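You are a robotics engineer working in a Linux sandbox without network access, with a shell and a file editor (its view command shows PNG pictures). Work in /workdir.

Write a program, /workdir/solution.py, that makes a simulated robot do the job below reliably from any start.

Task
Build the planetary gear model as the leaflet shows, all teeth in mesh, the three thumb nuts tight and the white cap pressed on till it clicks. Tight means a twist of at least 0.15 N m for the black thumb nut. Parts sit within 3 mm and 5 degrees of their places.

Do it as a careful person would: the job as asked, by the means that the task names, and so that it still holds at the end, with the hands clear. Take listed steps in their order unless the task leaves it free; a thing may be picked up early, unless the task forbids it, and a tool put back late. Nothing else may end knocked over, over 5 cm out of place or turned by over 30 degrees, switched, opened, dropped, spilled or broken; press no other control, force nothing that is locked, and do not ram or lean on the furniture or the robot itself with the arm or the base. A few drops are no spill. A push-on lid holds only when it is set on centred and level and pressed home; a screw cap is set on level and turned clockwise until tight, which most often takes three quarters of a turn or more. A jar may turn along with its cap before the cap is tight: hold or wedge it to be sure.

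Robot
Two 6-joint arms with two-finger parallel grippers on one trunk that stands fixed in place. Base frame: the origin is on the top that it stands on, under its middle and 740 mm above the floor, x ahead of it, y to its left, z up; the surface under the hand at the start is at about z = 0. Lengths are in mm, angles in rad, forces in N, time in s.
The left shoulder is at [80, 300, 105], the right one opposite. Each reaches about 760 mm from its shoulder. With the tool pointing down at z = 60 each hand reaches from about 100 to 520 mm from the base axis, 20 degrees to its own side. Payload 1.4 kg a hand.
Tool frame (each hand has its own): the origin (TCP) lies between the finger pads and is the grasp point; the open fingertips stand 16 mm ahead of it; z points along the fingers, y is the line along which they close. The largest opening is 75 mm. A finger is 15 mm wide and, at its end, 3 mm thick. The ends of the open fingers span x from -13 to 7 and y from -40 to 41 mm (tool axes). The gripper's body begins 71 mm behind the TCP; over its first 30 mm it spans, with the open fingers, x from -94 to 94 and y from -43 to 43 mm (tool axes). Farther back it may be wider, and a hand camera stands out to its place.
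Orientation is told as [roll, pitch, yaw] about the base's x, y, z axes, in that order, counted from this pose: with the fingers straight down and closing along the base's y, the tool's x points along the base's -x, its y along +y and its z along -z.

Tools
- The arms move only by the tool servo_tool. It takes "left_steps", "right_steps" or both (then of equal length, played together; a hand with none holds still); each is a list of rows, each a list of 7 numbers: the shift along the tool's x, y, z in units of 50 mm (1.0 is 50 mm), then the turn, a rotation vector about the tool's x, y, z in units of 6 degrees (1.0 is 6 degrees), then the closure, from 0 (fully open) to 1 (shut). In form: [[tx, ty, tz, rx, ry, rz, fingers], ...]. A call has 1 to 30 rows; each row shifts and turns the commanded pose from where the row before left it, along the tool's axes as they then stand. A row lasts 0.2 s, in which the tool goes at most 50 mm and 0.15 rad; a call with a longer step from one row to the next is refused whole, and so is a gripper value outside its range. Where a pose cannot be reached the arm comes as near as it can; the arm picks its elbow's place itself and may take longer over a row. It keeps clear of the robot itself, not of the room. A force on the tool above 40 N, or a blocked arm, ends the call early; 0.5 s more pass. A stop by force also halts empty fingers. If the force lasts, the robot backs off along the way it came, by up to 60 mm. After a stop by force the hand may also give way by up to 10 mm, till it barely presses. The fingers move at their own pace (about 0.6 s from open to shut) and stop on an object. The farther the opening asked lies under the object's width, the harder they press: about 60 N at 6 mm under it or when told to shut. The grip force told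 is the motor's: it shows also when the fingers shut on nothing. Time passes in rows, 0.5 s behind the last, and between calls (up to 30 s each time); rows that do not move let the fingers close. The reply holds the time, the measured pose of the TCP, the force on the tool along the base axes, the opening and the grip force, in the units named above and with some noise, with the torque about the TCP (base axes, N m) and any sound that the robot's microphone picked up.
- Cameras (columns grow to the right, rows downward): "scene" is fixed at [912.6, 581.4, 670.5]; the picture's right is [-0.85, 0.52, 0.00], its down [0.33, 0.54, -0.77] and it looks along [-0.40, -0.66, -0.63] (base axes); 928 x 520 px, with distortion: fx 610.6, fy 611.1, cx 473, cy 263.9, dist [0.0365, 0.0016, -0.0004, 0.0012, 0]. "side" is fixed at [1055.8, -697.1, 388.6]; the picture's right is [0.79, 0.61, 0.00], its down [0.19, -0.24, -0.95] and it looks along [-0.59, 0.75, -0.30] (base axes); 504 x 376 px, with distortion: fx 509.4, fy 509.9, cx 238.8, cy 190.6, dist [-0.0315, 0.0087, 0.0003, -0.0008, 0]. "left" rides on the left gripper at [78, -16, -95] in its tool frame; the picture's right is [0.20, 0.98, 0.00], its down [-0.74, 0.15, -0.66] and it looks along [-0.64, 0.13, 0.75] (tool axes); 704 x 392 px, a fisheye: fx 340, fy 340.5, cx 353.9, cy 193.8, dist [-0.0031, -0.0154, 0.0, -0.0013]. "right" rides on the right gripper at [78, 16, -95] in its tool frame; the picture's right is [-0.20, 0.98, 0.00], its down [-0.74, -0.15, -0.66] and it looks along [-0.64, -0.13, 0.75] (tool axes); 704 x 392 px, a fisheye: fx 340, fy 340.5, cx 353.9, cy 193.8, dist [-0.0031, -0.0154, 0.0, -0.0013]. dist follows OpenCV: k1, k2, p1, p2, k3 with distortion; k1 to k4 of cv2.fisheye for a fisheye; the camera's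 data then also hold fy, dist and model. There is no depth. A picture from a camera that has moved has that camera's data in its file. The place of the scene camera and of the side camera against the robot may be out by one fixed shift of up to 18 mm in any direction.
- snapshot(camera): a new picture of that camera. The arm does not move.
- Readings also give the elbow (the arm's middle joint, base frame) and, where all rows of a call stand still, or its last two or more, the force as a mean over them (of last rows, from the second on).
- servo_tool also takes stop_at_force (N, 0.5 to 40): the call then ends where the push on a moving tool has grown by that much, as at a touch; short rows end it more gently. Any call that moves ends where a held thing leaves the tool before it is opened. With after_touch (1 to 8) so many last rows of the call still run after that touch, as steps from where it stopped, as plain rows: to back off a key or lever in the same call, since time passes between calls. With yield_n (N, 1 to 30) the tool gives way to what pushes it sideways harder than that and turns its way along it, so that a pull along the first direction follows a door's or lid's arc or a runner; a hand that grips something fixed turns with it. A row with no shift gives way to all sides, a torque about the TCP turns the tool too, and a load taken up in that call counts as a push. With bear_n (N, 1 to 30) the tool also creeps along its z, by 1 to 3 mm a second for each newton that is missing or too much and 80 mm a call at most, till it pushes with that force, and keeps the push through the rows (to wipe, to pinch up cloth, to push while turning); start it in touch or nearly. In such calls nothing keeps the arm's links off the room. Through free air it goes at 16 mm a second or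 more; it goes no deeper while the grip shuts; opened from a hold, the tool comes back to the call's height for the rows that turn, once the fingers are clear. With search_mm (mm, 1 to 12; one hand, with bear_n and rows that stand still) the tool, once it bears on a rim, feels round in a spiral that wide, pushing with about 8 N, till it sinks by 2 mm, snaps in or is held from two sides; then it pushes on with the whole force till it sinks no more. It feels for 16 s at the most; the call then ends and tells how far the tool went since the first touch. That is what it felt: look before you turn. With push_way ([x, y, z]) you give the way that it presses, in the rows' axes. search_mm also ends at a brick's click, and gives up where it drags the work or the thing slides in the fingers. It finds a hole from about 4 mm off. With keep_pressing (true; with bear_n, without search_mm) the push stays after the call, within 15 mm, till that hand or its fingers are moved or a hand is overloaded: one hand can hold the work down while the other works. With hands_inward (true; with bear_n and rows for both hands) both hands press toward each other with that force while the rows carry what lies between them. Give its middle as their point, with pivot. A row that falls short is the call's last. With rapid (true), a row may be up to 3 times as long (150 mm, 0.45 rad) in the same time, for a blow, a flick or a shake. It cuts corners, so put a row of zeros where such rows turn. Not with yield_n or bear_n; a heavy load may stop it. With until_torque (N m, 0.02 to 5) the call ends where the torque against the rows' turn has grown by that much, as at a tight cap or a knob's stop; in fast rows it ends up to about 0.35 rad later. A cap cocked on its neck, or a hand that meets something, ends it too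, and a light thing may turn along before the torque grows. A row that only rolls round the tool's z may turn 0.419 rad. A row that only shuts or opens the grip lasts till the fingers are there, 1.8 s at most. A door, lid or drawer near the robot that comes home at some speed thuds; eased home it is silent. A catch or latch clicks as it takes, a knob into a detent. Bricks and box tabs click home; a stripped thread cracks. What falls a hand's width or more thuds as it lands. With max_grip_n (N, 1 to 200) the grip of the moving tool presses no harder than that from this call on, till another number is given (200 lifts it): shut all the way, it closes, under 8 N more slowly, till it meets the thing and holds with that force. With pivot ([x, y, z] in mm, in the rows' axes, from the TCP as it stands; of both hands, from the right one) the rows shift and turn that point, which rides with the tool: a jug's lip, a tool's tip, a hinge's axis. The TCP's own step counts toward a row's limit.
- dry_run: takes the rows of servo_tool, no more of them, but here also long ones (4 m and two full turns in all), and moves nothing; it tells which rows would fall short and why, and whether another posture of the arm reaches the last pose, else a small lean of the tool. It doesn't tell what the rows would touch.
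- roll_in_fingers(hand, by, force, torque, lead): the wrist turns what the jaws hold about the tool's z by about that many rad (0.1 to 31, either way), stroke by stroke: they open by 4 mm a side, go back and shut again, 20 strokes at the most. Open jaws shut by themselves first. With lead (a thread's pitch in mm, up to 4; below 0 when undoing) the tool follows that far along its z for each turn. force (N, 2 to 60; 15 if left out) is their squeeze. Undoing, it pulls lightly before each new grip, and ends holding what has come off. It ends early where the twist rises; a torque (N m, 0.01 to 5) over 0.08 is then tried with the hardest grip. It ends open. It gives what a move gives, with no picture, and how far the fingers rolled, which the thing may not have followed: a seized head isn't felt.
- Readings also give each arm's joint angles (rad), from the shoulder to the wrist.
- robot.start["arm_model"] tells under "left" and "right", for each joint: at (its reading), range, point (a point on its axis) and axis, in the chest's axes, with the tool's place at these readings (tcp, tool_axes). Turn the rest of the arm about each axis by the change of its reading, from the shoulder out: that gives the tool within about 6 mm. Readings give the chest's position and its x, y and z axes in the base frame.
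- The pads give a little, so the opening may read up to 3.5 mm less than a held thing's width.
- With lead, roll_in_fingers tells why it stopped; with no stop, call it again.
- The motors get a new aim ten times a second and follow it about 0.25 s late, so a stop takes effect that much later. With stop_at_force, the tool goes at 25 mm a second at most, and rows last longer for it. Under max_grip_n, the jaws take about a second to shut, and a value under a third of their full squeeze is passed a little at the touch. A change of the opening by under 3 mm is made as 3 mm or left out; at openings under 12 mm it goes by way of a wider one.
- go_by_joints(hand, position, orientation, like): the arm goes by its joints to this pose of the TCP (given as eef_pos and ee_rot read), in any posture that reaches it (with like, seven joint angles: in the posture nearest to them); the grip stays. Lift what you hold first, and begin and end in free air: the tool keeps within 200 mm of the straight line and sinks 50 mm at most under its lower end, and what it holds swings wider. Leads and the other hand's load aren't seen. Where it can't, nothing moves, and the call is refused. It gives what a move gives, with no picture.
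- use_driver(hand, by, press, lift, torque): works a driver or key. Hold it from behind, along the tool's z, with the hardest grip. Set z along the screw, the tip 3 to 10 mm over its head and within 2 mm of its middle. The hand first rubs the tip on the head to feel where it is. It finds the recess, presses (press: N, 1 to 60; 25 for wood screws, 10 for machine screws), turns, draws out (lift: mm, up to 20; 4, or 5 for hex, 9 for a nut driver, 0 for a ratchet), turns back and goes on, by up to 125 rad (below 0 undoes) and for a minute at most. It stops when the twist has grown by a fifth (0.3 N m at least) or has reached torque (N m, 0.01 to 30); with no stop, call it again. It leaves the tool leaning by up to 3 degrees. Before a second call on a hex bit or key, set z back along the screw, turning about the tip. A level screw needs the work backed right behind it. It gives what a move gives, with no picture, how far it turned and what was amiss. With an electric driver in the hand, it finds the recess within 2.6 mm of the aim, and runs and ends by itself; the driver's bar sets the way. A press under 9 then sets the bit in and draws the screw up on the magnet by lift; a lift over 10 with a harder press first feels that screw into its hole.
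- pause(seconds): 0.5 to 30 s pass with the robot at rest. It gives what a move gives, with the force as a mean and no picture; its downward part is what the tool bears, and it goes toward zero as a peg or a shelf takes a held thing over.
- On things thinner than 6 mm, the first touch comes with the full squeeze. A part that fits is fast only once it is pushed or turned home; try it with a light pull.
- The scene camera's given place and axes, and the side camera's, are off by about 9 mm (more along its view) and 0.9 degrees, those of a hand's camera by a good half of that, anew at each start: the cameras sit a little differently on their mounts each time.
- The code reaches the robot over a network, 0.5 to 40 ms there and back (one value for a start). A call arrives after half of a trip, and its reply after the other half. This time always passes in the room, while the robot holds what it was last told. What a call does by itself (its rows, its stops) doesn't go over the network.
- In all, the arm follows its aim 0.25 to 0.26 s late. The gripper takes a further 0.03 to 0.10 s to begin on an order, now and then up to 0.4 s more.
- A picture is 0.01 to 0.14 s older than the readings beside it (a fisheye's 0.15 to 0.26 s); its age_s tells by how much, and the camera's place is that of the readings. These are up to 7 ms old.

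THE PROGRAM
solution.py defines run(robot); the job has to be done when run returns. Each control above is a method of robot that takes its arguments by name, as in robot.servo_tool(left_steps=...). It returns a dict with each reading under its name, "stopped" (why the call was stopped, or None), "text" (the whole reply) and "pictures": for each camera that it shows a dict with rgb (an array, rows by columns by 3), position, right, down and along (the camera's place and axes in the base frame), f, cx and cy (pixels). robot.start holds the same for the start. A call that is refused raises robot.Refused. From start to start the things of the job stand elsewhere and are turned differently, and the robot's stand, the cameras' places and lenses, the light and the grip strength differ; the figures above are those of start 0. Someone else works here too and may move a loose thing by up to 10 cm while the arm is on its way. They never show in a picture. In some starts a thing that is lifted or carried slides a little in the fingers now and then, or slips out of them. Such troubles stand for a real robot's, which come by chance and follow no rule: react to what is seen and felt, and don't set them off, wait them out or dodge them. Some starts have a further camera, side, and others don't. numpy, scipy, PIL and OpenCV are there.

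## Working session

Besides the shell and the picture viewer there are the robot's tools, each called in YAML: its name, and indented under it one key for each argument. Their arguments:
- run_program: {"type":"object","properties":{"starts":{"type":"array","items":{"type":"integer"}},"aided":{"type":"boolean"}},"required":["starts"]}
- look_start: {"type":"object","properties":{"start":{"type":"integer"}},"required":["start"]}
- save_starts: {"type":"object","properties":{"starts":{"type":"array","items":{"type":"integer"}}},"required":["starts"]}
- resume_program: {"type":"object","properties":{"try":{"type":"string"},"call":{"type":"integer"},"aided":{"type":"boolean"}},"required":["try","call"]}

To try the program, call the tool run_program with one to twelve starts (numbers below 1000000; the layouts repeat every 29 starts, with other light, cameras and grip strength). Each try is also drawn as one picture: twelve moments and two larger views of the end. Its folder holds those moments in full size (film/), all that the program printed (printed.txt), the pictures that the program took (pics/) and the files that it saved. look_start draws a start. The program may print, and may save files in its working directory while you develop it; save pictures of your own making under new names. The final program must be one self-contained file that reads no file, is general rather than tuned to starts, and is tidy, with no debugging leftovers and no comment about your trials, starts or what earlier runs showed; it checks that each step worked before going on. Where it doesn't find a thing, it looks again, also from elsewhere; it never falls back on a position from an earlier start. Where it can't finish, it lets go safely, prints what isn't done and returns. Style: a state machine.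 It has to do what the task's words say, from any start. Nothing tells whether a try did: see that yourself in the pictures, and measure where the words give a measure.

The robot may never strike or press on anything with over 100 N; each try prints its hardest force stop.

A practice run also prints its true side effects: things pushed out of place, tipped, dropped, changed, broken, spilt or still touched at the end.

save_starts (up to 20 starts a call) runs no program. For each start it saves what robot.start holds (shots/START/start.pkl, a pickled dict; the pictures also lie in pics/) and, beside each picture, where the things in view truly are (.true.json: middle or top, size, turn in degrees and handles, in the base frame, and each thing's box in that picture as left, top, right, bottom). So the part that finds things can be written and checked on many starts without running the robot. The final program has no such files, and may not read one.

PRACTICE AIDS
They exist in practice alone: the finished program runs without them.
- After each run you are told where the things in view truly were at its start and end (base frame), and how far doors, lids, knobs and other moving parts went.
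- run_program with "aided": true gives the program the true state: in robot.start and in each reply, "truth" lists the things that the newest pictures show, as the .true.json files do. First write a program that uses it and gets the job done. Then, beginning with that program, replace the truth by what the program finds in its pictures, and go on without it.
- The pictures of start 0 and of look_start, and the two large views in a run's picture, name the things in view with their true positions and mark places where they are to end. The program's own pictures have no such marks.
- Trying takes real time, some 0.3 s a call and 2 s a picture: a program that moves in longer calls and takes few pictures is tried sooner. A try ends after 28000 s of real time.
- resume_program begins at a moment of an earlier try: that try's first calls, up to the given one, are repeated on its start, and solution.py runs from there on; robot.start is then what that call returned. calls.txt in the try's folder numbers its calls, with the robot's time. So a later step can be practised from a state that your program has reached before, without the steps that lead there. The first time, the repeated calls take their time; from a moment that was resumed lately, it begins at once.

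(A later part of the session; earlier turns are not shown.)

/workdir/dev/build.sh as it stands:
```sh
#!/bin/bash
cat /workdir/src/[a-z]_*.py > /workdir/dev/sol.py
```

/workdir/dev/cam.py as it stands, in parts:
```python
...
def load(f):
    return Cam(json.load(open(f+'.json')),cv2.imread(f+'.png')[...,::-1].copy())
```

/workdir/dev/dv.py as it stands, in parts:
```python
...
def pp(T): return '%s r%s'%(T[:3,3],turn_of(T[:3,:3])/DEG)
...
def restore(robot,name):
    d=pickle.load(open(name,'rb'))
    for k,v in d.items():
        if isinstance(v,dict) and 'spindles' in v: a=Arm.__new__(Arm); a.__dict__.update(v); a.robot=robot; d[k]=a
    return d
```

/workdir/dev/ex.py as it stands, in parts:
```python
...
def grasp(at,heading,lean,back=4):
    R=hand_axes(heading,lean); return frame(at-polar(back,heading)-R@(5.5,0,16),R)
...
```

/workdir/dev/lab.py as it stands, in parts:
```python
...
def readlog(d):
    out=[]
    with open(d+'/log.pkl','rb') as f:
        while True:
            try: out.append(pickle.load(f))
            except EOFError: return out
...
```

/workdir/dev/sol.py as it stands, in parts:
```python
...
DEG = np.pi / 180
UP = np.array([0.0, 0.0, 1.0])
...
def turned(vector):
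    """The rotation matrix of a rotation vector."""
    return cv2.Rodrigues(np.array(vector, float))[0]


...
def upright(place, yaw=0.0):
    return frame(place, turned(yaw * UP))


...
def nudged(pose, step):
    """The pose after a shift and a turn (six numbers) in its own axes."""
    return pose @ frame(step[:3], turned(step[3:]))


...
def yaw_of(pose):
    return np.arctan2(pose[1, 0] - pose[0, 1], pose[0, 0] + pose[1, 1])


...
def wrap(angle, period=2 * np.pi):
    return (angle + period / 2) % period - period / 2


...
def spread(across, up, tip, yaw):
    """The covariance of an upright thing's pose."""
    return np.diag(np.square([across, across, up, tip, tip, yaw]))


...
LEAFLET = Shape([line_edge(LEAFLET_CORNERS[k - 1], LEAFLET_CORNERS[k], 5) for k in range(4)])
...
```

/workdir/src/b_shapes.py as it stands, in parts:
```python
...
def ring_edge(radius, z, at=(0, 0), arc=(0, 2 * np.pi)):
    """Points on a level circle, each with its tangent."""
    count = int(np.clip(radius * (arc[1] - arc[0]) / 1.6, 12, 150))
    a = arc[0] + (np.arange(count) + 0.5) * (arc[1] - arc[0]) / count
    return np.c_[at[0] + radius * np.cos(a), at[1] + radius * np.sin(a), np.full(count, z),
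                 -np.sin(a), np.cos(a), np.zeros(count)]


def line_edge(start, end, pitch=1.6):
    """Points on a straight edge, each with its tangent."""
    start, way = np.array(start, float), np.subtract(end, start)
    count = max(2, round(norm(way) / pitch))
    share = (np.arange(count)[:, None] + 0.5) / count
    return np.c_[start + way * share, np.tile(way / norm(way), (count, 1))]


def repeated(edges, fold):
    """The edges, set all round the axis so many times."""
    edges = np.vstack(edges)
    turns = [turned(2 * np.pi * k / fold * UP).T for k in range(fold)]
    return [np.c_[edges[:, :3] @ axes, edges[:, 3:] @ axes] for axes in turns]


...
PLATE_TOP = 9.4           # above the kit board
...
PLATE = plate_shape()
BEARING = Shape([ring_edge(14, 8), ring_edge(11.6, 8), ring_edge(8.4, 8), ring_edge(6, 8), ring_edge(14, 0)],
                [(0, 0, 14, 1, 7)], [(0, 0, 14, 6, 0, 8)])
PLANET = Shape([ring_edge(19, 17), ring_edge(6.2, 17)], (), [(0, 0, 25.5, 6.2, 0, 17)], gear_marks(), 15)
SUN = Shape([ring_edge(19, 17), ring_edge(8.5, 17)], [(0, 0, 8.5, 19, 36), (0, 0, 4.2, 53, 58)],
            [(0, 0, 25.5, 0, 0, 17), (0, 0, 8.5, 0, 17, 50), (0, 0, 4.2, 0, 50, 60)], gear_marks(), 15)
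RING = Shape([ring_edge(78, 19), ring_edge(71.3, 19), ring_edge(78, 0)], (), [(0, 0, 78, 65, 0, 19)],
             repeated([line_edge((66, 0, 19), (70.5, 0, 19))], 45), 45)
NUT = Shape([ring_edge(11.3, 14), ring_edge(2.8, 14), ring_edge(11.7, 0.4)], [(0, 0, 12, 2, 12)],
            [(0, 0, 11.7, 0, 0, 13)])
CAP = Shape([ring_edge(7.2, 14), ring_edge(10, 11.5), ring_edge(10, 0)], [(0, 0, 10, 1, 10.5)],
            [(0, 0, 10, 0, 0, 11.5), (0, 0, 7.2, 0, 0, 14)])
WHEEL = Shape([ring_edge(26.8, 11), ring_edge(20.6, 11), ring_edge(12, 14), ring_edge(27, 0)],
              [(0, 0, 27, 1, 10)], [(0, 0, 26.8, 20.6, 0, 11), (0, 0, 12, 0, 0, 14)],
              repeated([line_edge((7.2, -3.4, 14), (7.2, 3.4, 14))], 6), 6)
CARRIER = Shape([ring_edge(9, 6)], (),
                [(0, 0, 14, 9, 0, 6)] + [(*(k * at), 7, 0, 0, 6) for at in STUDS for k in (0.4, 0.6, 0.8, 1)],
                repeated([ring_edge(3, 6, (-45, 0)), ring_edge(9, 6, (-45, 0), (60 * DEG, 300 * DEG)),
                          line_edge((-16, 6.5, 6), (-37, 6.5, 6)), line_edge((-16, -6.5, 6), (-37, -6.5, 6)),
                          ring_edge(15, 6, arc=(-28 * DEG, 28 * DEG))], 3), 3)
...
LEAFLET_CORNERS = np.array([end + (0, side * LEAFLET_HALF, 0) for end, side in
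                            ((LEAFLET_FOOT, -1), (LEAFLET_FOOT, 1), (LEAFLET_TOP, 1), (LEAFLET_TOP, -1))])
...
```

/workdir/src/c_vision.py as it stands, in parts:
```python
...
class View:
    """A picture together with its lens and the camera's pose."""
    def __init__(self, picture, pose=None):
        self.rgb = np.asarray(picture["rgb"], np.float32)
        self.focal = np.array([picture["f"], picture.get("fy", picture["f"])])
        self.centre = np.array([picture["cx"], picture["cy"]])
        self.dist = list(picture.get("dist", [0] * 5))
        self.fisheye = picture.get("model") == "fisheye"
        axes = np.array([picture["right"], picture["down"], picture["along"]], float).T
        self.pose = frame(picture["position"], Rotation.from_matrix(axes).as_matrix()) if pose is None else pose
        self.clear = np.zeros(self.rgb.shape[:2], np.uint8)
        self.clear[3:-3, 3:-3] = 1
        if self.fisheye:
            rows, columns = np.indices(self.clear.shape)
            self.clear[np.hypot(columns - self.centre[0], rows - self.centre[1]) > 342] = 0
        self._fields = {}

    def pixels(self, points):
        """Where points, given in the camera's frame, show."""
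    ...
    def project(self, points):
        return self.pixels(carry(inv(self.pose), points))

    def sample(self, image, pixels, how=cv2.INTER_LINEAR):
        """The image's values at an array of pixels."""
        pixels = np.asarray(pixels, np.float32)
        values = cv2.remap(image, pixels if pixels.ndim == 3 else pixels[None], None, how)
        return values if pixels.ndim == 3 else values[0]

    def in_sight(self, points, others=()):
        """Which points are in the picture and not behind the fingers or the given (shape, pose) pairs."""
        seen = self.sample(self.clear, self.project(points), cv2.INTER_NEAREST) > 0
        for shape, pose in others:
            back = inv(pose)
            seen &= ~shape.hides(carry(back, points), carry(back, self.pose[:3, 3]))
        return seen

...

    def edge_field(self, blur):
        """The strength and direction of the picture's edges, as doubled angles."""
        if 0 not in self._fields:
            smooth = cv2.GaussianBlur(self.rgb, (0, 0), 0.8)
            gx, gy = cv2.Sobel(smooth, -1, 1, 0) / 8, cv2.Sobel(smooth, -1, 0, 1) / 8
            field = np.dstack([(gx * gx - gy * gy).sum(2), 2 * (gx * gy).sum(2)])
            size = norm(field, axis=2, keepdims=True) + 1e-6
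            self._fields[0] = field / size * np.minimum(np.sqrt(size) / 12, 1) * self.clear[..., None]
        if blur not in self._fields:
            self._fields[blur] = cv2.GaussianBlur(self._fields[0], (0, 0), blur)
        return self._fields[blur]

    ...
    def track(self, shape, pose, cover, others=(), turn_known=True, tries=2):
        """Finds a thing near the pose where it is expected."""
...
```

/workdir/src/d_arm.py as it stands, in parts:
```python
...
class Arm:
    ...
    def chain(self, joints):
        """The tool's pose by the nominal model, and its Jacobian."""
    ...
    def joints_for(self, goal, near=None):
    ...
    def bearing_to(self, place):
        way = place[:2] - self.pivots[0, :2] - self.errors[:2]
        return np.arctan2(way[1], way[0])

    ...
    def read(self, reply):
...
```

```bash
cd /workdir/runs/013_start0; cat > /tmp/b.py <<'E'
import sys; sys.path.insert(0,'/workdir/dev')
from ex import *
L=readlog('.')
d=restore(None,'/workdir/runs/012_start0/s.pkl'); a=d['right']
T=a.chain(a.aim)[0]; q=a.aim.copy(); a.errors[:]=0
R=[];X=[];Y=[]
for n,name,kw,o in L[1:]:
    if name=='snapshot': continue
    for r in kw.get('right_steps',[]):
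        T=nudged(T,np.r_[np.array(r[:3])*50,np.array(r[3:6])*6*DEG]); q=a.joints_for(T,q)
    a.read(o); J=a.chain(a.joints)[1]
    tau=-J.T@np.r_[a.force,a.moment*1000]/1000
    X.append(q-a.joints); Y.append(tau)
X=np.array(X);Y=np.array(Y)
for j in range(6):
    A=np.c_[X[:,j],np.ones(len(X))]; k=np.linalg.lstsq(A,Y[:,j],rcond=None)[0]; print(j,k,'res mrad',np.std(Y[:,j]-A@k)/k[0]*1000,'range',X[:,j].std()*1000)
print(L[30][3]['text']); print(L[30][3].keys())
E
python3 /tmp/b.py
```

```text
0 [-2.36 -0.04] res mrad -107.58258023242892 range 1.3051191976381433
1 [14.38 -0.37] res mrad 84.29146764433017 range 10.174711430949628
2 [14.02 -0.61] res mrad 109.15901123860914 range 19.04715645846368
3 [-20.98  -0.51] res mrad -57.17341898277754 range 12.064427000819036
4 [4.08 0.01] res mrad 21.051596518813827 range 3.1548070503029804
5 [11.63 -0.02] res mrad 4.103789043212702 range 3.0675615566199705
time_s: 162.8
left_eef_pos: [221.5, 505.6, 320.2]
left_ee_rot: [0.007, -0.806, 0.912]
left_force: [0.0, -0.4, -0.4]
left_moment: [0.06, -0.01, 0.04]
left_gripper_width: 75.0
left_gripper_force: 0.2
left_joint angles: [-0.894, -0.354, 0.0, 1.449, 1.243, 1.59, 0.01]
left_elbow: [15.0, 243.9, 353.0]
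right_eef_pos: [556.0, -243.6, 25.0]
right_ee_rot: [-0.001, -0.229, 0.182]
right_force: [-3.4, 0.7, -1.0]
right_moment: [0.02, 0.01, 0.0]
right_gripper_width: 48.0
right_gripper_force: 0.0
right_joint angles: [0.115, 0.955, 0.0, 0.81, 1.147, 1.559, -0.065]
right_elbow: [294.0, -273.1, 256.9]
right joints allow a turn about the tool's z of: [2.094, -1.92]
chest position: [0.0, -0.1, 105.1]
chest axes: [[1.0, 0.0, 0.0], [0.0, 1.0, 0.0], [0.0, 0.0, 1.0]]
dict_keys(['stopped', 'text', 'time_s', 'left_eef_pos', 'left_ee_rot', 'left_force', 'left_moment', 'left_gripper_width', 'left_gripper_force', 'left_joint angles', 'left_elbow', 'right_eef_pos', 'right_ee_rot', 'right_force', 'right_moment', 'right_gripper_width', 'right_gripper_force', 'right_joint angles', 'right_elbow', "right joints allow a turn about the tool's z of", 'chest position', 'chest axes', 'pictures'])
```

```bash
cd /workdir; python3 - <<'E'
import re
p='src/b_shapes.py'; s=open(p).read()
s+='''

class Blob:
    """How a thing stands out in a picture: its colour, and points on it and beside it.

    colour is a hue in degrees, "white" or "black"; the thing looks the same fold times round.
    """

    def __init__(self, colour, inside, outside, contrast, fold=0):
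        self.colour, self.contrast = colour, contrast
        self.inside, self.outside = (np.vstack(edges)[:, :3] for edges in (inside, outside))
        self.inside, self.outside = (points[::1 + len(points) // 36] for points in (self.inside, self.outside))
        self.yaws = np.arange(0, 360 / fold, 10) * DEG if fold else [0.0]


def square_edge(half):
    return repeated([line_edge((half, -half, 0), (half, half, 0), 20)], 4)


def leaflet_edge(grown):
    corners = LEAFLET_CORNERS.mean(0) + grown * (LEAFLET_CORNERS - LEAFLET_CORNERS.mean(0))
    return [line_edge(corners[k - 1], corners[k], 45) for k in range(4)]


PLATE_BLOB = Blob("white", square_edge(74), square_edge(106), 0.25, 4)
LEAFLET_BLOB = Blob("white", leaflet_edge(0.95), leaflet_edge(1.1), 0.05)
LEAFLET_BLOB.yaws = np.arange(-24, 25, 6) * DEG
'''
open(p,'w').write(s)
p='src/c_vision.py'; s=open(p).read()
s=s.replace('''    def edge_field(self, blur):''','''    def tint(self, colour):
        """For each pixel, how much it is of the colour."""
        smooth = cv2.GaussianBlur(self.rgb, (0, 0), 0.6)
        if colour == "white":
            return np.log(smooth.min(2) + 8)
        if colour == "black":
            return -np.log(smooth.max(2) + 8)
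        hue, saturation, value = cv2.split(cv2.cvtColor(smooth, cv2.COLOR_RGB2HSV))
        return saturation * value / (value + 30) * np.exp(-(wrap(hue - colour, 360) / 18) ** 2)

    def scan(self, blob, middle, reach, pitch, apart):
        """Level poses within reach (along x and y) of the middle where the blob shows, the clearest first."""
        tint = self.tint(blob.colour)
        shifts = np.mgrid[-reach[0]:reach[0] + 1:pitch, -reach[1]:reach[1] + 1:pitch, 0:1].reshape(3, -1).T
        places = (middle + shifts)[self.in_sight(middle + shifts + blob.inside.mean(0))]
        if not len(places):
            return []
        scores = []
        for yaw in blob.yaws:
            inside, outside = (self.sample(tint, self.project(places[:, None] + points @ turned(yaw * UP).T))
                               for points in (blob.inside, blob.outside))
            scores.append((np.quantile(inside, 0.3, 1) + inside.mean(1)
                           - np.quantile(outside, 0.7, 1) - outside.mean(1)) / 2)
        yaws, scores, found = np.argmax(scores, 0), np.max(scores, 0), []
        while scores.max() > blob.contrast and len(found) < 8:
            best = scores.argmax()
            found.append(upright(places[best], blob.yaws[yaws[best]]))
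            self.scores.append(scores[best])
            scores[norm(places - places[best], axis=1) < apart] = -1
        return found

    def edge_field(self, blur):''')
s=s.replace("        self._fields = {}\n","        self._fields = {}\n        self.scores = []\n")
open(p,'w').write(s)
E
cat > src/e_parts.py <<'E'
# ---------------------------------------------------------------- the kit

BOARD = 9.0               # the kit board's thickness; it lies on the top that the robot stands on


class Part:
    """One kind of part.

    The fingers close on it at hold (in its own frame, their tips' lowest point), where it is width
    wide; radius and height bound it, and it lies rest above the board.
    """

    def __init__(self, name, shape, blob, radius, height, width, hold, squeeze=50, rest=0.0):
        self.name, self.shape, self.blob, self.radius, self.height = name, shape, blob, radius, height
        self.width, self.hold, self.squeeze, self.rest = width, np.array(hold, float), squeeze, rest


CARRIER_BLOB = Blob(135, [ring_edge(12, 6)] + repeated([line_edge((-16, 0, 6), (-40, 0, 6), 4)], 3),
                    repeated([ring_edge(36, 3, arc=(-25 * DEG, 25 * DEG))], 3), 0.15, 3)
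A_BEARING = Part("bearing", BEARING, Blob(2, [ring_edge(10, 8)], [ring_edge(21, 6)], 0.06), 14, 8, 28, (0, 0, -0.5))
THE_SUN = Part("sun gear", SUN, Blob(47, [ring_edge(16, 15)], [ring_edge(42, 8)], 0.2), 25.5, 60, 50.5, (0, 0, 3))
A_PLANET = Part("planet gear", PLANET, Blob(198, [ring_edge(16, 15)], [ring_edge(38, 8)], 0.1), 25.5, 17, 50.5,
                (0, 0, 3))
THE_RING = Part("ring gear", RING, Blob(354, [ring_edge(73, 15)], [ring_edge(40, 8), ring_edge(102, 8)], 0.2),
                78, 19, 13, (0, 71.5, 3))
THE_CARRIER = Part("carrier", CARRIER, CARRIER_BLOB, 54, 6, 13, (-27, 0, -1), rest=8)
A_NUT = Part("thumb nut", NUT, Blob("black", [ring_edge(7, 10)], [ring_edge(25, 7)], 0.25), 12, 14, 24, (0, 0, 3))
THE_WHEEL = Part("hand wheel", WHEEL, Blob(22, [ring_edge(22, 9)], [ring_edge(42, 6)], 0.2), 27, 14, 54, (0, 0, 3))
THE_CAP = Part("white cap", CAP, Blob("white", [ring_edge(6, 9)], [ring_edge(22, 7)], 0.4), 10, 14, 20, (0, 0, 3), 35)
PARTS = [A_BEARING, THE_SUN, A_PLANET, THE_RING, THE_CARRIER, A_NUT, THE_WHEEL, THE_CAP]


E
dev/build.sh; cat > dev/sv.py <<'E'
from dv import *
import json
def survey(pic,verbose=True):
    v=View(pic); t=time.time()
    c=v.scan(PLATE_BLOB,np.array([450,0,BOARD+PLATE_TOP]),(200,320),8,100)
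    fits=[v.track(PLATE,c[0]@upright((0,0,0),k*np.pi/2),spread(6,8,1*DEG,5*DEG)) for k in range(4)]
    f=max(fits,key=lambda f:f.support); plate=upright((*f.pose[:2,3],BOARD+PLATE_TOP),yaw_of(f.pose))
    out='plate %s %s %s %.1fs'%(np.array(v.scores),np.array([f.support for f in fits]),pp(f.pose),time.time()-t)
    v.pose=upright((460,-20,18.4))@inv(f.pose)@v.pose
    return v,out
if __name__=='__main__':
  for n in map(int,sys.argv[1:]):
    st=pickle.load(open(f'/workdir/shots/{n}/start.pkl','rb')); v,out=survey(st['pictures']['scene']); print(n,out)
    for p in PARTS:
        v.scores=[]; t=time.time(); c=v.scan(p.blob,np.array([460,-20,BOARD+p.rest]),(220,480),3 if p.radius<20 else 6,2*p.radius)
        print('  ',p.name,' '.join('(%d,%d)%.2f'%(*T[:2,3],s) for T,s in zip(c,v.scores)),'%.1fs'%(time.time()-t))
E
cd dev; python3 sv.py 0 1 2 3
```

```text
0 plate [0.97 0.81 0.74 0.41] [0.9  0.6  0.6  0.62] [453.94 -33.24  25.71] r[-1.13 -0.26  0.08] 1.0sTraceback (most recent call last):
  File "/workdir/dev/sv.py", line 15, in <module>
    v.scores=[]; t=time.time(); c=v.scan(p.blob,np.array([460,-20,BOARD+p.rest]),(220,480),3 if p.radius<20 else 6,2*p.radius)
                                  ~~~~~~^^^^^^^^^^^^^^^^^^^^^^^^^^^^^^^^^^^^^^^^^^^^^^^^^^^^^^^^^^^^^^^^^^^^^^^^^^^^^^^^^^^^^^
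  File "/workdir/dev/sol.py", line 335, in scan
    places = (middle + shifts)[self.in_sight(middle + shifts + blob.inside.mean(0))]
                               ~~~~~~~~~~~~~^^^^^^^^^^^^^^^^^^^^^^^^^^^^^^^^^^^^^^^
  File "/workdir/dev/sol.py", line 304, in in_sight
    seen = self.sample(self.clear, self.project(points), cv2.INTER_NEAREST) > 0
           ~~~~~~~~~~~^^^^^^^^^^^^^^^^^^^^^^^^^^^^^^^^^^^^^^^^^^^^^^^^^^^^^
  File "/workdir/dev/sol.py", line 299, in sample
    values = cv2.remap(image, pixels if pixels.ndim == 3 else pixels[None], None, how)
cv2.error: OpenCV(4.12.0) /io/opencv/modules/imgproc/src/imgwarp.cpp:1713: error: (-215:Assertion failed) dst.cols < SHRT_MAX && dst.rows < SHRT_MAX && src.cols < SHRT_MAX && src.rows < SHRT_MAX in function 'remap'
```

```bash
cd /workdir; python3 - <<'E'
p='src/c_vision.py'; s=open(p).read()
old=s[s.index('        pixels = np.asarray(pixels, np.float32)\n        values'):s.index('    def in_sight')]
s=s.replace(old,'''        flat = np.asarray(pixels, np.float32).reshape(-1, 2)
        block = np.resize(flat, (len(flat) // 256 + 1, 256, 2))
        values = cv2.remap(image, block, None, how).reshape(-1, *image.shape[2:])[:len(flat)]
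        return values.reshape(pixels.shape[:-1] + image.shape[2:])

''')
open(p,'w').write(s)
E
dev/build.sh; cd dev; python3 sv.py 0 1 2 3
```

```text
0 plate [0.97 0.81 0.74 0.41] [0.9  0.6  0.6  0.62] [453.94 -33.24  25.71] r[-1.13 -0.26  0.08] 1.1s
   bearing (555,127)0.35 (558,-299)0.27 (558,-239)0.27 (558,-359)0.23 (465,-365)0.21 (249,-44)0.20 (345,-296)0.19 (489,-311)0.18 0.4s
   sun gear (378,136)0.75 0.1s
   planet gear (546,-170)0.33 (456,-170)0.33 (372,-170)0.32 0.1s
   ring gear (420,-308)0.58 0.1s
   carrier (408,280)0.45 0.8s
   thumb nut (555,262)0.77 (558,322)0.75 (558,202)0.74 (549,70)0.60 (315,-407)0.56 (378,292)0.55 (258,151)0.55 (249,-494)0.52 0.3s
   hand wheel (468,142)0.65 0.1s
   white cap (603,370)1.09 (555,397)1.09 (654,340)1.05 (510,424)1.04 (474,445)1.03 (534,409)1.03 (633,352)1.01 (492,436)1.00 0.3s
1 plate [0.91 0.77 0.61 0.33 0.32] [0.66 0.54 0.58 0.93] [456.86 -32.5   26.59] r[ 0.61  1.18 -0.5 ] 1.1s
   bearing (552,124)0.35 (555,-239)0.32 (552,-302)0.30 (342,-323)0.28 (555,-362)0.28 (456,-371)0.21 (483,-314)0.20 (366,-368)0.20 0.3s
   sun gear (384,136)0.71 0.1s
   planet gear (540,-170)0.36 (456,-170)0.35 (372,-170)0.35 0.1s
   ring gear (420,-308)0.56 0.1s
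   carrier (408,274)0.40 0.9s
   thumb nut (552,199)0.73 (549,316)0.72 (555,259)0.69 (429,-371)0.53 (258,-491)0.46 (267,121)0.44 (546,67)0.44 (357,-500)0.44 0.5s
   hand wheel (474,142)0.65 0.1s
   white cap (678,322)1.05 (648,343)1.04 (561,400)1.03 (624,358)1.01 (534,418)1.00 (501,439)1.00 (588,382)1.00 (483,451)0.98 0.5s
2 plate [0.92 0.83 0.79 0.35] [0.91 0.61 0.56 0.61] [446.52 -23.8   28.92] r[-0.67  0.37 -0.32] 1.4s
   bearing (555,124)0.38 (555,-239)0.32 (555,-359)0.30 (555,-299)0.29 (249,-44)0.20 (345,-290)0.20 (483,-314)0.20 (465,-365)0.18 0.3s
   sun gear (384,136)0.73 0.1s
   planet gear (540,-170)0.36 (456,-170)0.35 (372,-170)0.35 0.1s
   ring gear (414,-314)0.59 0.1s
   carrier (408,280)0.43 0.8s
   thumb nut (558,202)0.78 (303,-413)0.77 (558,319)0.76 (558,259)0.76 (549,70)0.64 (381,73)0.51 (438,244)0.50 (456,-353)0.49 0.4s
   hand wheel (474,142)0.68 0.1s
   white cap (552,397)1.14 (651,337)1.08 (627,352)1.07 (516,418)1.07 (534,406)1.06 (444,460)1.05 (480,439)1.05 (600,367)1.03 0.3s
3 plate [0.77 0.7  0.6 ] [0.17 0.19 0.16 0.19] [550.18 297.48  23.11] r[ -0.14  -0.16 131.38] 1.3s
   bearing (333,79)0.39 (411,412)0.23 (558,448)0.13 (600,433)0.09 (384,427)0.08 (396,127)0.07 (426,460)0.07 0.1s
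   sun gear (456,202)0.67 0.0s
   planet gear (240,412)0.27 0.0s
   ring gear  0.0s
   carrier (546,82)0.16 0.5s
   thumb nut (435,-14)0.63 (474,-56)0.60 (387,25)0.59 (297,121)0.57 (531,361)0.51 (525,304)0.50 (633,394)0.49 (288,247)0.48 0.2s
   hand wheel (402,130)0.72 (594,442)0.23 (462,202)0.22 0.1s
   white cap (357,-128)1.15 (564,-71)1.11 (402,-116)1.03 (651,-47)1.01 (468,-98)1.00 (600,-62)0.99 (510,-86)0.97 (489,-92)0.97 0.2s
```

```bash
cd /workdir; sed -i 's/values = cv2.remap(image, block, None, how).reshape(-1, \*image.shape\[2:\])\[:len(flat)\]/values = cv2.remap(image, block, None, how, borderMode=cv2.BORDER_REPLICATE)\n        values = values.reshape(-1, *image.shape[2:])[:len(flat)]/' src/c_vision.py; dev/build.sh; cat > dev/sv.py <<'E'
from dv import *
import json
def survey(pic,verbose=True):
    v=View(pic); t=time.time()
    c=v.scan(PLATE_BLOB,np.array([450,0,BOARD+PLATE_TOP]),(200,320),8,100)
    fits=[v.track(PLATE,T@upright((0,0,0),k*np.pi/2),spread(6,8,1*DEG,5*DEG)) for T in c[:2] for k in range(4)]
    f=max(fits,key=lambda f:f.support)
    out='plate %s %s %s %.1fs'%(np.array(v.scores),np.array([f.support for f in fits]),pp(f.pose),time.time()-t)
    v.pose=upright((460,-20,18.4))@inv(f.pose)@v.pose
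    return v,out
if __name__=='__main__':
  for n in map(int,sys.argv[1:]):
    st=pickle.load(open(f'/workdir/shots/{n}/start.pkl','rb')); v,out=survey(st['pictures']['scene']); print(n,out)
    tr=json.load(open(f'/workdir/shots/{n}/pics/000_scene.true.json'))['things']
    line=''
    taken=[]
    for p,cnt,nm in sorted(zip(PARTS,(4,1,3,1,1,3,1,1),('bearing','sun','planet gear','ring','carrier','nut','wheel','cap')),key=lambda e:-e[0].radius):
        v.scores=[]; c=v.scan(p.blob,np.array([485,-20,BOARD+p.rest]),(175,480),3 if p.radius<20 else 6,2*p.radius)
        keep=[(T,s) for T,s in zip(c,v.scores) if np.abs(T[:2,3]-(460,-20)).max()>90+p.radius and all(norm(T[:2,3]-q)>r+p.radius-8 for q,r in taken)]
        taken+=[(T[:2,3],p.radius) for T,s in keep[:cnt]]
        P=[np.array(t['centre'][:2])+(10.6*(nm=='carrier'),0) for t in tr if nm in t['name']]
        e=[min(norm(T[:2,3]-q) for T,s in keep[:cnt]) if keep else 999 for q in P]
        line+=' %s %d %s|%s'%(nm[:4],max(e+[0]),'%.2f'%keep[:cnt][-1][1] if keep else '-','%.2f'%keep[cnt][1] if len(keep)>cnt else '-')
    v.scores=[]; c=v.scan(LEAFLET_BLOB,np.array([280,0,0]),(96,240),8,100)
    f=v.track(LEAFLET,c[0],spread(8,4,1*DEG,4*DEG)) if c else None
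    print('   ',line,'leaf',np.array(v.scores[:3]),'%.2f %s'%(f.support,pp(f.pose)) if f else '')
E
cd dev; python3 sv.py $(seq 0 28) 2>&1 | cut -c1-330
```

```text
0 plate [0.97 0.41] [0.9  0.6  0.6  0.62 0.44 0.51 0.52 0.46] [453.94 -33.24  25.71] r[-1.13 -0.26  0.08] 1.6s
     ring 454 0.58|- carr 5 0.45|- whee 2 0.65|- sun 7 0.76|- plan 5 0.33|- bear 4 0.23|- nut 8 0.74|0.56 cap 1 0.95|0.50 leaf [0.57 0.55 0.23] 0.60 [ 299.61 -136.05    7.51] r[ 0.94 -0.2  -0.67]
1 plate [0.91 0.33] [0.66 0.54 0.58 0.93 0.48 0.44 0.49 0.35] [456.86 -32.5   26.59] r[ 0.61  1.18 -0.5 ] 1.6s
     ring 454 0.56|- carr 1 0.39|- whee 2 0.65|- sun 7 0.71|- plan 2 0.35|- bear 2 0.28|- nut 5 0.69|0.43 cap 2 0.90|0.64 leaf [0.77 0.5  0.46] 0.90 [290.15 -23.28  -5.8 ] r[-0.61 -1.18  0.4 ]
2 plate [0.92 0.35] [0.91 0.61 0.56 0.61 0.41 0.48 0.39 0.42] [446.52 -23.8   28.92] r[-0.67  0.37 -0.32] 1.7s
     ring 454 0.58|- carr 5 0.43|- whee 2 0.67|- sun 7 0.73|- plan 4 0.34|- bear 1 0.29|- nut 8 0.75|0.51 cap 1 0.88|- leaf [0.62 0.47 0.2 ] 0.54 [ 270.63 -149.33   -9.03] r[ 0.4   0.53 -0.32]
3 plate [0.7] [0.79 0.59 0.53 0.56] [467.35  -3.85  27.9 ] r[ 0.13 -0.42 -0.29] 1.2s
     ring 461 0.58|- carr 8 0.16|- whee 2 0.71|0.22 sun 7 0.67|- plan 6 0.28|- bear 2 0.33|- nut 7 0.58|0.56 cap 1 0.74|0.41 leaf [0.91 0.55 0.48] 0.79 [293.71 -18.66   1.08] r[-0.22 -0.44 -0.03]
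4 plate [0.8  0.39 0.3 ] [0.63 0.56 0.63 0.92 0.42 0.52 0.5  0.49] [449.95  -3.37   8.  ] r[-0.    0.55 -0.12] 1.6s
     ring 459 0.58|- carr 7 0.35|- whee 2 0.66|- sun 7 0.68|- plan 5 0.32|- bear 2 0.35|- nut 8 0.78|0.76 cap 3 0.81|0.44 leaf [0.5  0.37 0.27] 0.57 [292.44 105.27   0.82] r[-0.31 -1.1   0.97]
5 plate [0.94 0.28 0.28] [0.92 0.57 0.54 0.55 0.32 0.34 0.39 0.35] [438.37 -33.69  50.38] r[-1.2   0.82  0.31] 1.6s
     ring 454 0.57|- carr 5 0.38|- whee 2 0.67|- sun 1 0.69|- plan 4 0.35|- bear 2 0.32|- nut 7 0.72|0.56 cap 2 0.86|0.42 leaf [0.64 0.31 0.23] 0.89 [267.79 -35.45 -11.16] r[-0.11 -0.94  0.84]
6 plate [0.81 0.3 ] [0.94 0.6  0.55 0.58 0.42 0.45 0.53 0.36] [440.28  -4.69  21.02] r[ 0.57  0.29 -0.63] 2.1s
     ring 461 0.57|- carr 8 0.31|- whee 2 0.69|- sun 13 0.69|- plan 12 0.32|- bear 2 0.31|- nut 5 0.62|- cap 1 0.80|0.40 leaf [0.78 0.53 0.38] 0.80 [297.01 -17.83   1.75] r[ 0.01 -0.51 -0.27]
7 plate [0.97] [0.92 0.61 0.56 0.6 ] [465.06 -35.22  24.72] r[-0.17  0.35  0.52] 1.2s
     ring 459 0.56|- carr 5 0.40|- whee 2 0.65|- sun 7 0.71|- plan 4 0.33|- bear 2 0.28|- nut 8 0.73|0.61 cap 2 0.88|0.41 leaf [0.61 0.37 0.33] 0.61 [295.41 -91.66   2.46] r[ 0.15 -1.14 -0.18]
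8 plate [0.88 0.3 ] [0.9  0.64 0.62 0.68 0.49 0.49 0.55 0.47] [463.98 -36.97  31.87] r[-0.18  0.37  0.18] 1.8s
     ring 459 0.58|- carr 5 0.39|- whee 2 0.68|- sun 7 0.74|- plan 7 0.32|- bear 2 0.29|- nut 7 0.77|- cap 1 0.82|- leaf [0.43 0.28 0.18] 0.59 [ 295.83 -154.95    3.4 ] r[ 0.77 -2.08 -1.34]
9 plate [0.83] [0.89 0.62 0.58 0.66] [465.49 -25.59  22.18] r[ 0.1  -0.05  0.31] 1.0s
     ring 454 0.55|- carr 8 0.28|- whee 2 0.69|- sun 7 0.69|- plan 12 0.32|- bear 2 0.29|- nut 67 0.69|0.67 cap 2 0.77|- leaf [0.54 0.37 0.24] 0.77 [296.97 -14.36   3.72] r[ 0.13 -0.99  0.15]
10 plate [0.84 0.42] [0.9  0.65 0.64 0.64 0.57 0.54 0.53 0.55] [473.27 -24.49  24.29] r[-0.5  -0.15  0.07] 1.5s
     ring 454 0.57|- carr 7 0.38|- whee 2 0.66|- sun 7 0.73|- plan 5 0.33|- bear 1 0.30|- nut 64 0.71|0.71 cap 1 0.83|0.41 leaf [0.57 0.34 0.32] 0.86 [293.92 -22.1    1.41] r[ 0.77 -0.69 -1.16]
11 plate [0.82 0.33 0.26] [0.91 0.62 0.54 0.57 0.3  0.32 0.4  0.29] [451.49 -45.03  15.59] r[-0.3  -0.27  1.35] 1.7s
     ring 458 0.58|- carr 7 0.31|- whee 2 0.64|- sun 7 0.69|- plan 5 0.33|- bear 2 0.36|- nut 8 0.78|- cap 6 0.77|- leaf [0.6  0.57 0.26] 0.78 [295.5  -21.14   0.36] r[ 0.02 -0.24  0.46]
12 plate [0.85 0.3  0.29] [0.92 0.59 0.56 0.61 0.35 0.34 0.48 0.43] [471.82 -19.99  17.81] r[ 0.08 -0.81 -0.21] 1.6s
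     ring 461 0.57|- carr 7 0.40|- whee 2 0.66|- sun 7 0.73|- plan 2 0.34|- bear 2 0.28|- nut 5 0.74|0.60 cap 1 0.82|0.58 leaf [0.59 0.42 0.2 ] 0.57 [ 294.39 -138.43    2.19] r[ 0.12 -1.76 -0.16]
13 plate [0.8  0.34] [0.87 0.57 0.52 0.54 0.42 0.4  0.36 0.39] [446.57 -26.75  21.44] r[ 0.23 -0.15  0.29] 1.6s
     ring 461 0.59|- carr 7 0.30|- whee 2 0.71|- sun 7 0.69|- plan 4 0.35|- bear 2 0.33|- nut 5 0.70|0.53 cap 1 0.77|0.41 leaf [0.65 0.37 0.34] 0.75 [294.71 -17.21   1.25] r[-0.23 -0.52  0.19]
14 plate [0.82] [0.91 0.59 0.59 0.61] [451.82 -32.09  23.93] r[-1.63 -0.03 -0.35] 1.0s
     ring 454 0.57|- carr 8 0.29|- whee 2 0.71|- sun 14 0.70|- plan 12 0.33|- bear 4 0.32|- nut 9 0.60|0.54 cap 1 0.81|0.65 leaf [0.69 0.57 0.36] 0.60 [ 300.86 -134.98    6.96] r[ 1.07  0.06 -1.1 ]
15 plate [0.93] [0.94 0.62 0.56 0.63] [476.21  -8.27  42.81] r[-0.49  0.83 -0.14] 1.0s
     ring 454 0.48|- carr 999 -|- whee 2 0.64|- sun 1 0.74|- plan 6 0.32|0.12 bear 2 0.31|- nut 5 0.70|0.49 cap 2 0.89|0.49 leaf [0.42 0.22 0.22] 0.85 [292.05 -19.95  -1.28] r[ 0.06 -1.3   0.44]
16 plate [0.89] [0.9  0.59 0.54 0.6 ] [437.61  -9.74  15.  ] r[ 0.94  0.7  -0.35] 0.9s
     ring 461 0.48|- carr 999 -|- whee 2 0.65|- sun 5 0.70|- plan 2 0.38|- bear 2 0.25|- nut 4 0.80|0.57 cap 1 0.90|0.73 leaf [0.59 0.24 0.21] 0.80 [290.16 -20.31  -3.42] r[-1.24  0.06  0.66]
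17 plate [0.85] [0.8  0.6  0.54 0.61] [468.27 -24.62  19.68] r[ 0.78 -0.34  0.84] 0.9s
     ring 454 0.56|- carr 7 0.37|- whee 2 0.64|- sun 8 0.47|- plan 2 0.30|0.11 bear 2 0.29|- nut 4 0.71|0.50 cap 1 0.81|0.54 leaf [0.53 0.32 0.22] 0.74 [290.89 -10.38  -2.74] r[-0.42 -0.48  0.14]
18 plate [0.92 0.32] [0.94 0.59 0.56 0.62 0.35 0.45 0.41 0.39] [467.61 -21.5   30.28] r[-0.92 -0.63  0.27] 1.6s
     ring 454 0.56|- carr 8 0.39|- whee 2 0.67|- sun 7 0.74|- plan 8 0.32|- bear 1 0.27|- nut 5 0.66|- cap 2 0.85|0.60 leaf [0.58 0.26 0.2 ] 0.54 [ 292.17 -135.11   -0.81] r[ 0.68  0.67 -1.05]
19 plate [0.88] [0.87 0.64 0.61 0.61] [444.4   -8.25   8.44] r[ 0.47 -0.58 -0.35] 0.9s
     ring 454 0.57|- carr 5 0.39|- whee 2 0.67|- sun 7 0.77|- plan 4 0.35|- bear 2 0.31|- nut 4 0.65|0.44 cap 4 0.92|0.54 leaf [0.91 0.64 0.39] 0.94 [297.37 -15.17   8.58] r[ 0.51 -0.07 -0.23]
20 plate [0.94 0.37 0.35] [0.84 0.59 0.52 0.55 0.44 0.45 0.46 0.47] [472.51  -7.96  29.13] r[-0.09 -0.17 -0.35] 1.4s
     ring 454 0.56|- carr 1 0.45|- whee 2 0.63|- sun 1 0.73|- plan 4 0.32|0.11 bear 2 0.28|- nut 4 0.77|0.57 cap 1 0.91|0.52 leaf [0.61 0.4  0.3 ] 0.82 [293.41 -18.84   0.84] r[-0.05 -0.84  0.22]
21 plate [0.97] [0.9  0.6  0.56 0.58] [455.07  -1.33  40.86] r[0.53 0.99 0.03] 1.0s
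     ring 459 0.58|- carr 5 0.41|- whee 2 0.67|- sun 7 0.72|- plan 2 0.35|- bear 2 0.30|- nut 5 0.73|- cap 2 0.91|- leaf [0.89 0.4  0.25] 0.87 [295.83 -16.77   2.69] r[ 0.19 -0.67  0.07]
22 plate [0.93] [0.82 0.61 0.56 0.57] [466.72   0.92  23.89] r[-0.3  -0.41 -0.36] 0.9s
     ring 454 0.56|- carr 1 0.39|- whee 2 0.65|- sun 8 0.42|- plan 5 0.33|0.11 bear 1 0.28|- nut 7 0.73|0.57 cap 1 0.89|0.45 leaf [0.57 0.39 0.23] 0.73 [293.1   -7.69   1.01] r[-0.05 -0.66  0.16]
23 plate [0.85 0.46 0.32] [0.79 0.6  0.58 0.66 0.42 0.42 0.53 0.55] [480.63  -9.41  10.38] r[ 0.46 -1.36 -0.84] 1.5s
     ring 454 0.59|- carr 7 0.40|- whee 2 0.67|- sun 14 0.72|- plan 4 0.33|- bear 2 0.28|- nut 5 0.73|0.64 cap 1 0.84|0.59 leaf [0.57 0.49 0.16] 0.78 [293.06 -24.2   -1.29] r[ 0.42 -0.64 -0.87]
24 plate [0.81 0.26] [0.87 0.66 0.55 0.6  0.5  0.45 0.43 0.47] [468.69 -16.64  27.24] r[-0.42  1.1  -0.14] 1.7s
     ring 999 -|- carr 18 0.21|- whee 2 0.64|- sun 1 0.79|- plan 6 0.33|- bear 2 0.36|0.31 nut 5 0.68|0.65 cap 3 0.86|0.43 leaf [0.76 0.29 0.09] 1.00 [291.95 -19.77  -1.9 ] r[ 0.24 -1.56 -0.1 ]
25 plate [0.83 0.3  0.28] [0.92 0.59 0.56 0.62 0.34 0.45 0.5  0.43] [450.79 -18.48  38.95] r[0.63 0.95 0.97] 1.7s
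     ring 459 0.54|- carr 7 0.27|- whee 2 0.65|- sun 7 0.66|- plan 5 0.31|- bear 2 0.34|- nut 49 0.85|0.83 cap 6 0.74|0.40 leaf [0.71 0.47 0.33] 0.88 [302.14 -27.75   5.52] r[-0.31 -0.74  0.24]
26 plate [0.87 0.43 0.29] [0.56 0.51 0.55 0.81 0.46 0.49 0.56 0.54] [467.56 -12.39  18.1 ] r[ 0.48 -0.64 -0.19] 1.6s
     ring 461 0.58|- carr 1 0.42|- whee 2 0.66|- sun 7 0.75|- plan 4 0.32|- bear 2 0.30|- nut 5 0.75|0.52 cap 1 0.90|0.48 leaf [0.9  0.44 0.39] 0.89 [293.75 -19.2    0.96] r[-0.16 -0.66  0.01]
27 plate [0.84 0.32 0.32] [0.87 0.59 0.54 0.58 0.44 0.51 0.5  0.47] [480.62 -17.28  20.77] r[ 0.21 -0.39  0.5 ] 1.6s
     ring 454 0.57|- carr 1 0.44|- whee 2 0.59|- sun 7 0.71|- plan 8 0.31|- bear 2 0.24|- nut 5 0.71|0.49 cap 3 0.79|- leaf [0.41 0.39 0.16] 0.61 [ 299.09 -174.73    3.89] r[-0.54 -1.29  0.93]
28 plate [0.9] [0.88 0.59 0.53 0.6 ] [459.37 -32.17  30.23] r[-1.36 -0.08 -0.16] 1.1s
     ring 454 0.57|- carr 5 0.33|- whee 2 0.68|- sun 7 0.74|- plan 5 0.33|- bear 4 0.29|- nut 7 0.67|0.56 cap 1 0.84|0.41 leaf [0.66 0.52 0.28] 0.81 [299.47 -13.55   9.39] r[ 1.   -0.49 -0.49]
```

```bash
cd /workdir; cat > /tmp/c.py <<'E'
import sys; sys.path.insert(0,'/workdir/dev')
from ex import *
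d=restore(None,'/workdir/runs/012_start0/s.pkl')
def rm(a,T):
    try: q=a.joints_for(T,a.zero)
    except Trouble: return '   ---    '
    return '%4.2f/%4.2f/%2d'%(q[2],1.54-q[3],q[0]/DEG)
for side,nm,p,zs,turns in(('right','p3',(482.5,-59),(40,64),(-80,-68,-56,0,58,70,82)),('right','p2',(482.5,19),(40,64),(-30,0,15,30)),('left','p3',(482.5,-59),(50,64),(-60,-45,-30,0,30,45,60)),('left','p2',(482.5,19),(50,64),(-75,-60,-30,0,30,60)),('left','c',(460,-20),(85,),(-30,0,30))):
    a=d[side]; a.errors[3:9]=0; a.errors[:3]=(-16,0,2)
    for z in zs:
        print(side,nm,'tip z',z,'bearing',round(a.bearing_to(np.array(p))/DEG),turns)
        for lean in(20,25,30,35,40):
            print('   ',lean,'  '.join(rm(a,grasp(np.array([*p,z+2.5]),a.bearing_to(np.array(p))+t*DEG,lean*DEG)) for t in turns))
E
python3 /tmp/c.py
```

```text
right p3 tip z 40 bearing 29 (-80, -68, -56, 0, 58, 70, 82)
    20 0.45/-0.03/31  0.67/0.15/30  0.80/0.28/30  1.03/0.55/28  0.78/0.26/26  0.64/0.13/26  0.39/-0.07/26
    25 0.53/0.01/32  0.79/0.23/32  0.95/0.39/32  1.23/0.73/28  0.92/0.37/25  0.75/0.20/24  0.46/-0.04/24
    30 0.58/0.04/34  0.88/0.30/34  1.07/0.49/34  1.40/0.89/28  1.04/0.46/23  0.84/0.26/22  0.50/-0.02/22
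    35 0.62/0.05/36  0.96/0.35/36  1.17/0.58/35  1.56/1.06/28  1.14/0.55/21  0.91/0.31/21  0.53/-0.02/20
    40 0.64/0.06/38  1.02/0.41/38  1.26/0.68/37  1.69/1.22/28  1.23/0.64/20  0.97/0.35/19  0.54/-0.02/19
right p3 tip z 64 bearing 29 (-80, -68, -56, 0, 58, 70, 82)
    20    ---      0.42/-0.02/30  0.64/0.15/30  0.92/0.45/28  0.61/0.13/26  0.34/-0.07/26     ---    
    25    ---      0.62/0.10/32  0.82/0.28/32  1.14/0.63/28  0.79/0.26/25  0.57/0.06/24     ---    
    30    ---      0.74/0.18/34  0.96/0.39/34  1.33/0.80/28  0.93/0.36/23  0.69/0.14/22     ---    
    35    ---      0.84/0.25/36  1.08/0.49/35  1.49/0.97/28  1.05/0.45/21  0.79/0.20/21     ---    
    40 0.39/-0.12/38  0.92/0.31/38  1.18/0.59/37  1.63/1.13/28  1.15/0.54/20  0.86/0.25/19     ---    
right p2 tip z 40 bearing 36 (-30, 0, 15, 30)
    20    ---      0.39/0.25/36     ---         ---    
    25 0.72/0.44/38  0.85/0.56/36  0.82/0.54/34  0.72/0.44/34
    30 0.97/0.64/39  1.10/0.77/36  1.07/0.74/34  0.97/0.64/33
    35 1.16/0.81/40  1.29/0.96/36  1.26/0.92/33  1.16/0.81/32
    40 1.32/0.98/41  1.45/1.13/36  1.42/1.10/33  1.32/0.98/30
right p2 tip z 64 bearing 36 (-30, 0, 15, 30)
    20    ---         ---         ---         ---    
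    25 0.52/0.30/38  0.71/0.45/36  0.67/0.41/34  0.52/0.30/34
    30 0.86/0.54/39  1.00/0.68/36  0.97/0.64/34  0.86/0.54/33
    35 1.07/0.72/40  1.21/0.87/36  1.18/0.83/33  1.07/0.72/32
    40 1.24/0.89/41  1.38/1.05/36  1.35/1.01/33  1.24/0.89/30
left p3 tip z 50 bearing -39 (-60, -45, -30, 0, 30, 45, 60)
    20    ---         ---         ---         ---         ---         ---         ---    
    25    ---         ---         ---         ---         ---         ---         ---    
    30    ---         ---      0.59/0.45/36  0.80/0.62/39  0.59/0.45/42     ---         ---    
    35    ---      0.60/0.43/33  0.89/0.68/35  1.06/0.84/39  0.89/0.68/43  0.60/0.43/44     ---    
    40    ---      0.86/0.62/32  1.10/0.86/34  1.26/1.04/39  1.10/0.86/44  0.86/0.62/45     ---    
left p3 tip z 64 bearing -39 (-60, -45, -30, 0, 30, 45, 60)
    20    ---         ---         ---         ---         ---         ---         ---    
    25    ---         ---         ---         ---         ---         ---         ---    
    30    ---         ---      0.43/0.34/36  0.72/0.55/39  0.43/0.34/42     ---         ---    
    35    ---      0.46/0.33/33  0.82/0.62/35  1.01/0.79/39  0.82/0.62/43  0.46/0.33/44     ---    
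    40    ---      0.78/0.56/32  1.05/0.81/34  1.22/0.98/39  1.05/0.81/44  0.78/0.56/45     ---    
left p2 tip z 50 bearing -33 (-75, -60, -30, 0, 30, 60)
    20    ---         ---      0.66/0.31/31  0.76/0.41/32  0.66/0.31/33     ---    
    25    ---      0.52/0.15/29  0.93/0.51/30  1.03/0.62/32  0.93/0.51/34  0.52/0.15/36
    30    ---      0.73/0.29/27  1.13/0.68/29  1.23/0.80/32  1.13/0.68/35  0.73/0.29/37
    35    ---      0.87/0.39/25  1.29/0.84/28  1.40/0.98/32  1.29/0.84/36  0.87/0.39/39
    40 0.32/-0.04/23  0.98/0.49/24  1.43/0.99/27  1.56/1.14/32  1.43/0.99/37  0.98/0.49/41
left p2 tip z 64 bearing -33 (-75, -60, -30, 0, 30, 60)
    20    ---         ---      0.54/0.22/31  0.66/0.33/32  0.54/0.22/33     ---    
    25    ---         ---      0.86/0.45/30  0.97/0.56/32  0.86/0.45/34     ---    
    30    ---      0.63/0.21/27  1.07/0.63/29  1.18/0.75/32  1.07/0.63/35  0.63/0.21/37
    35    ---      0.79/0.33/25  1.24/0.79/28  1.36/0.93/32  1.24/0.79/36  0.79/0.33/39
    40    ---      0.92/0.43/24  1.39/0.94/27  1.52/1.09/32  1.39/0.94/37  0.92/0.43/41
left c tip z 85 bearing -38 (-30, 0, 30)
    20    ---         ---         ---    
    25 0.66/0.32/35  0.81/0.44/37  0.66/0.32/39
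    30 0.93/0.52/34  1.06/0.65/37  0.93/0.52/40
    35 1.13/0.69/33  1.26/0.84/37  1.13/0.69/41
    40 1.29/0.85/32  1.43/1.01/37  1.29/0.85/42
```

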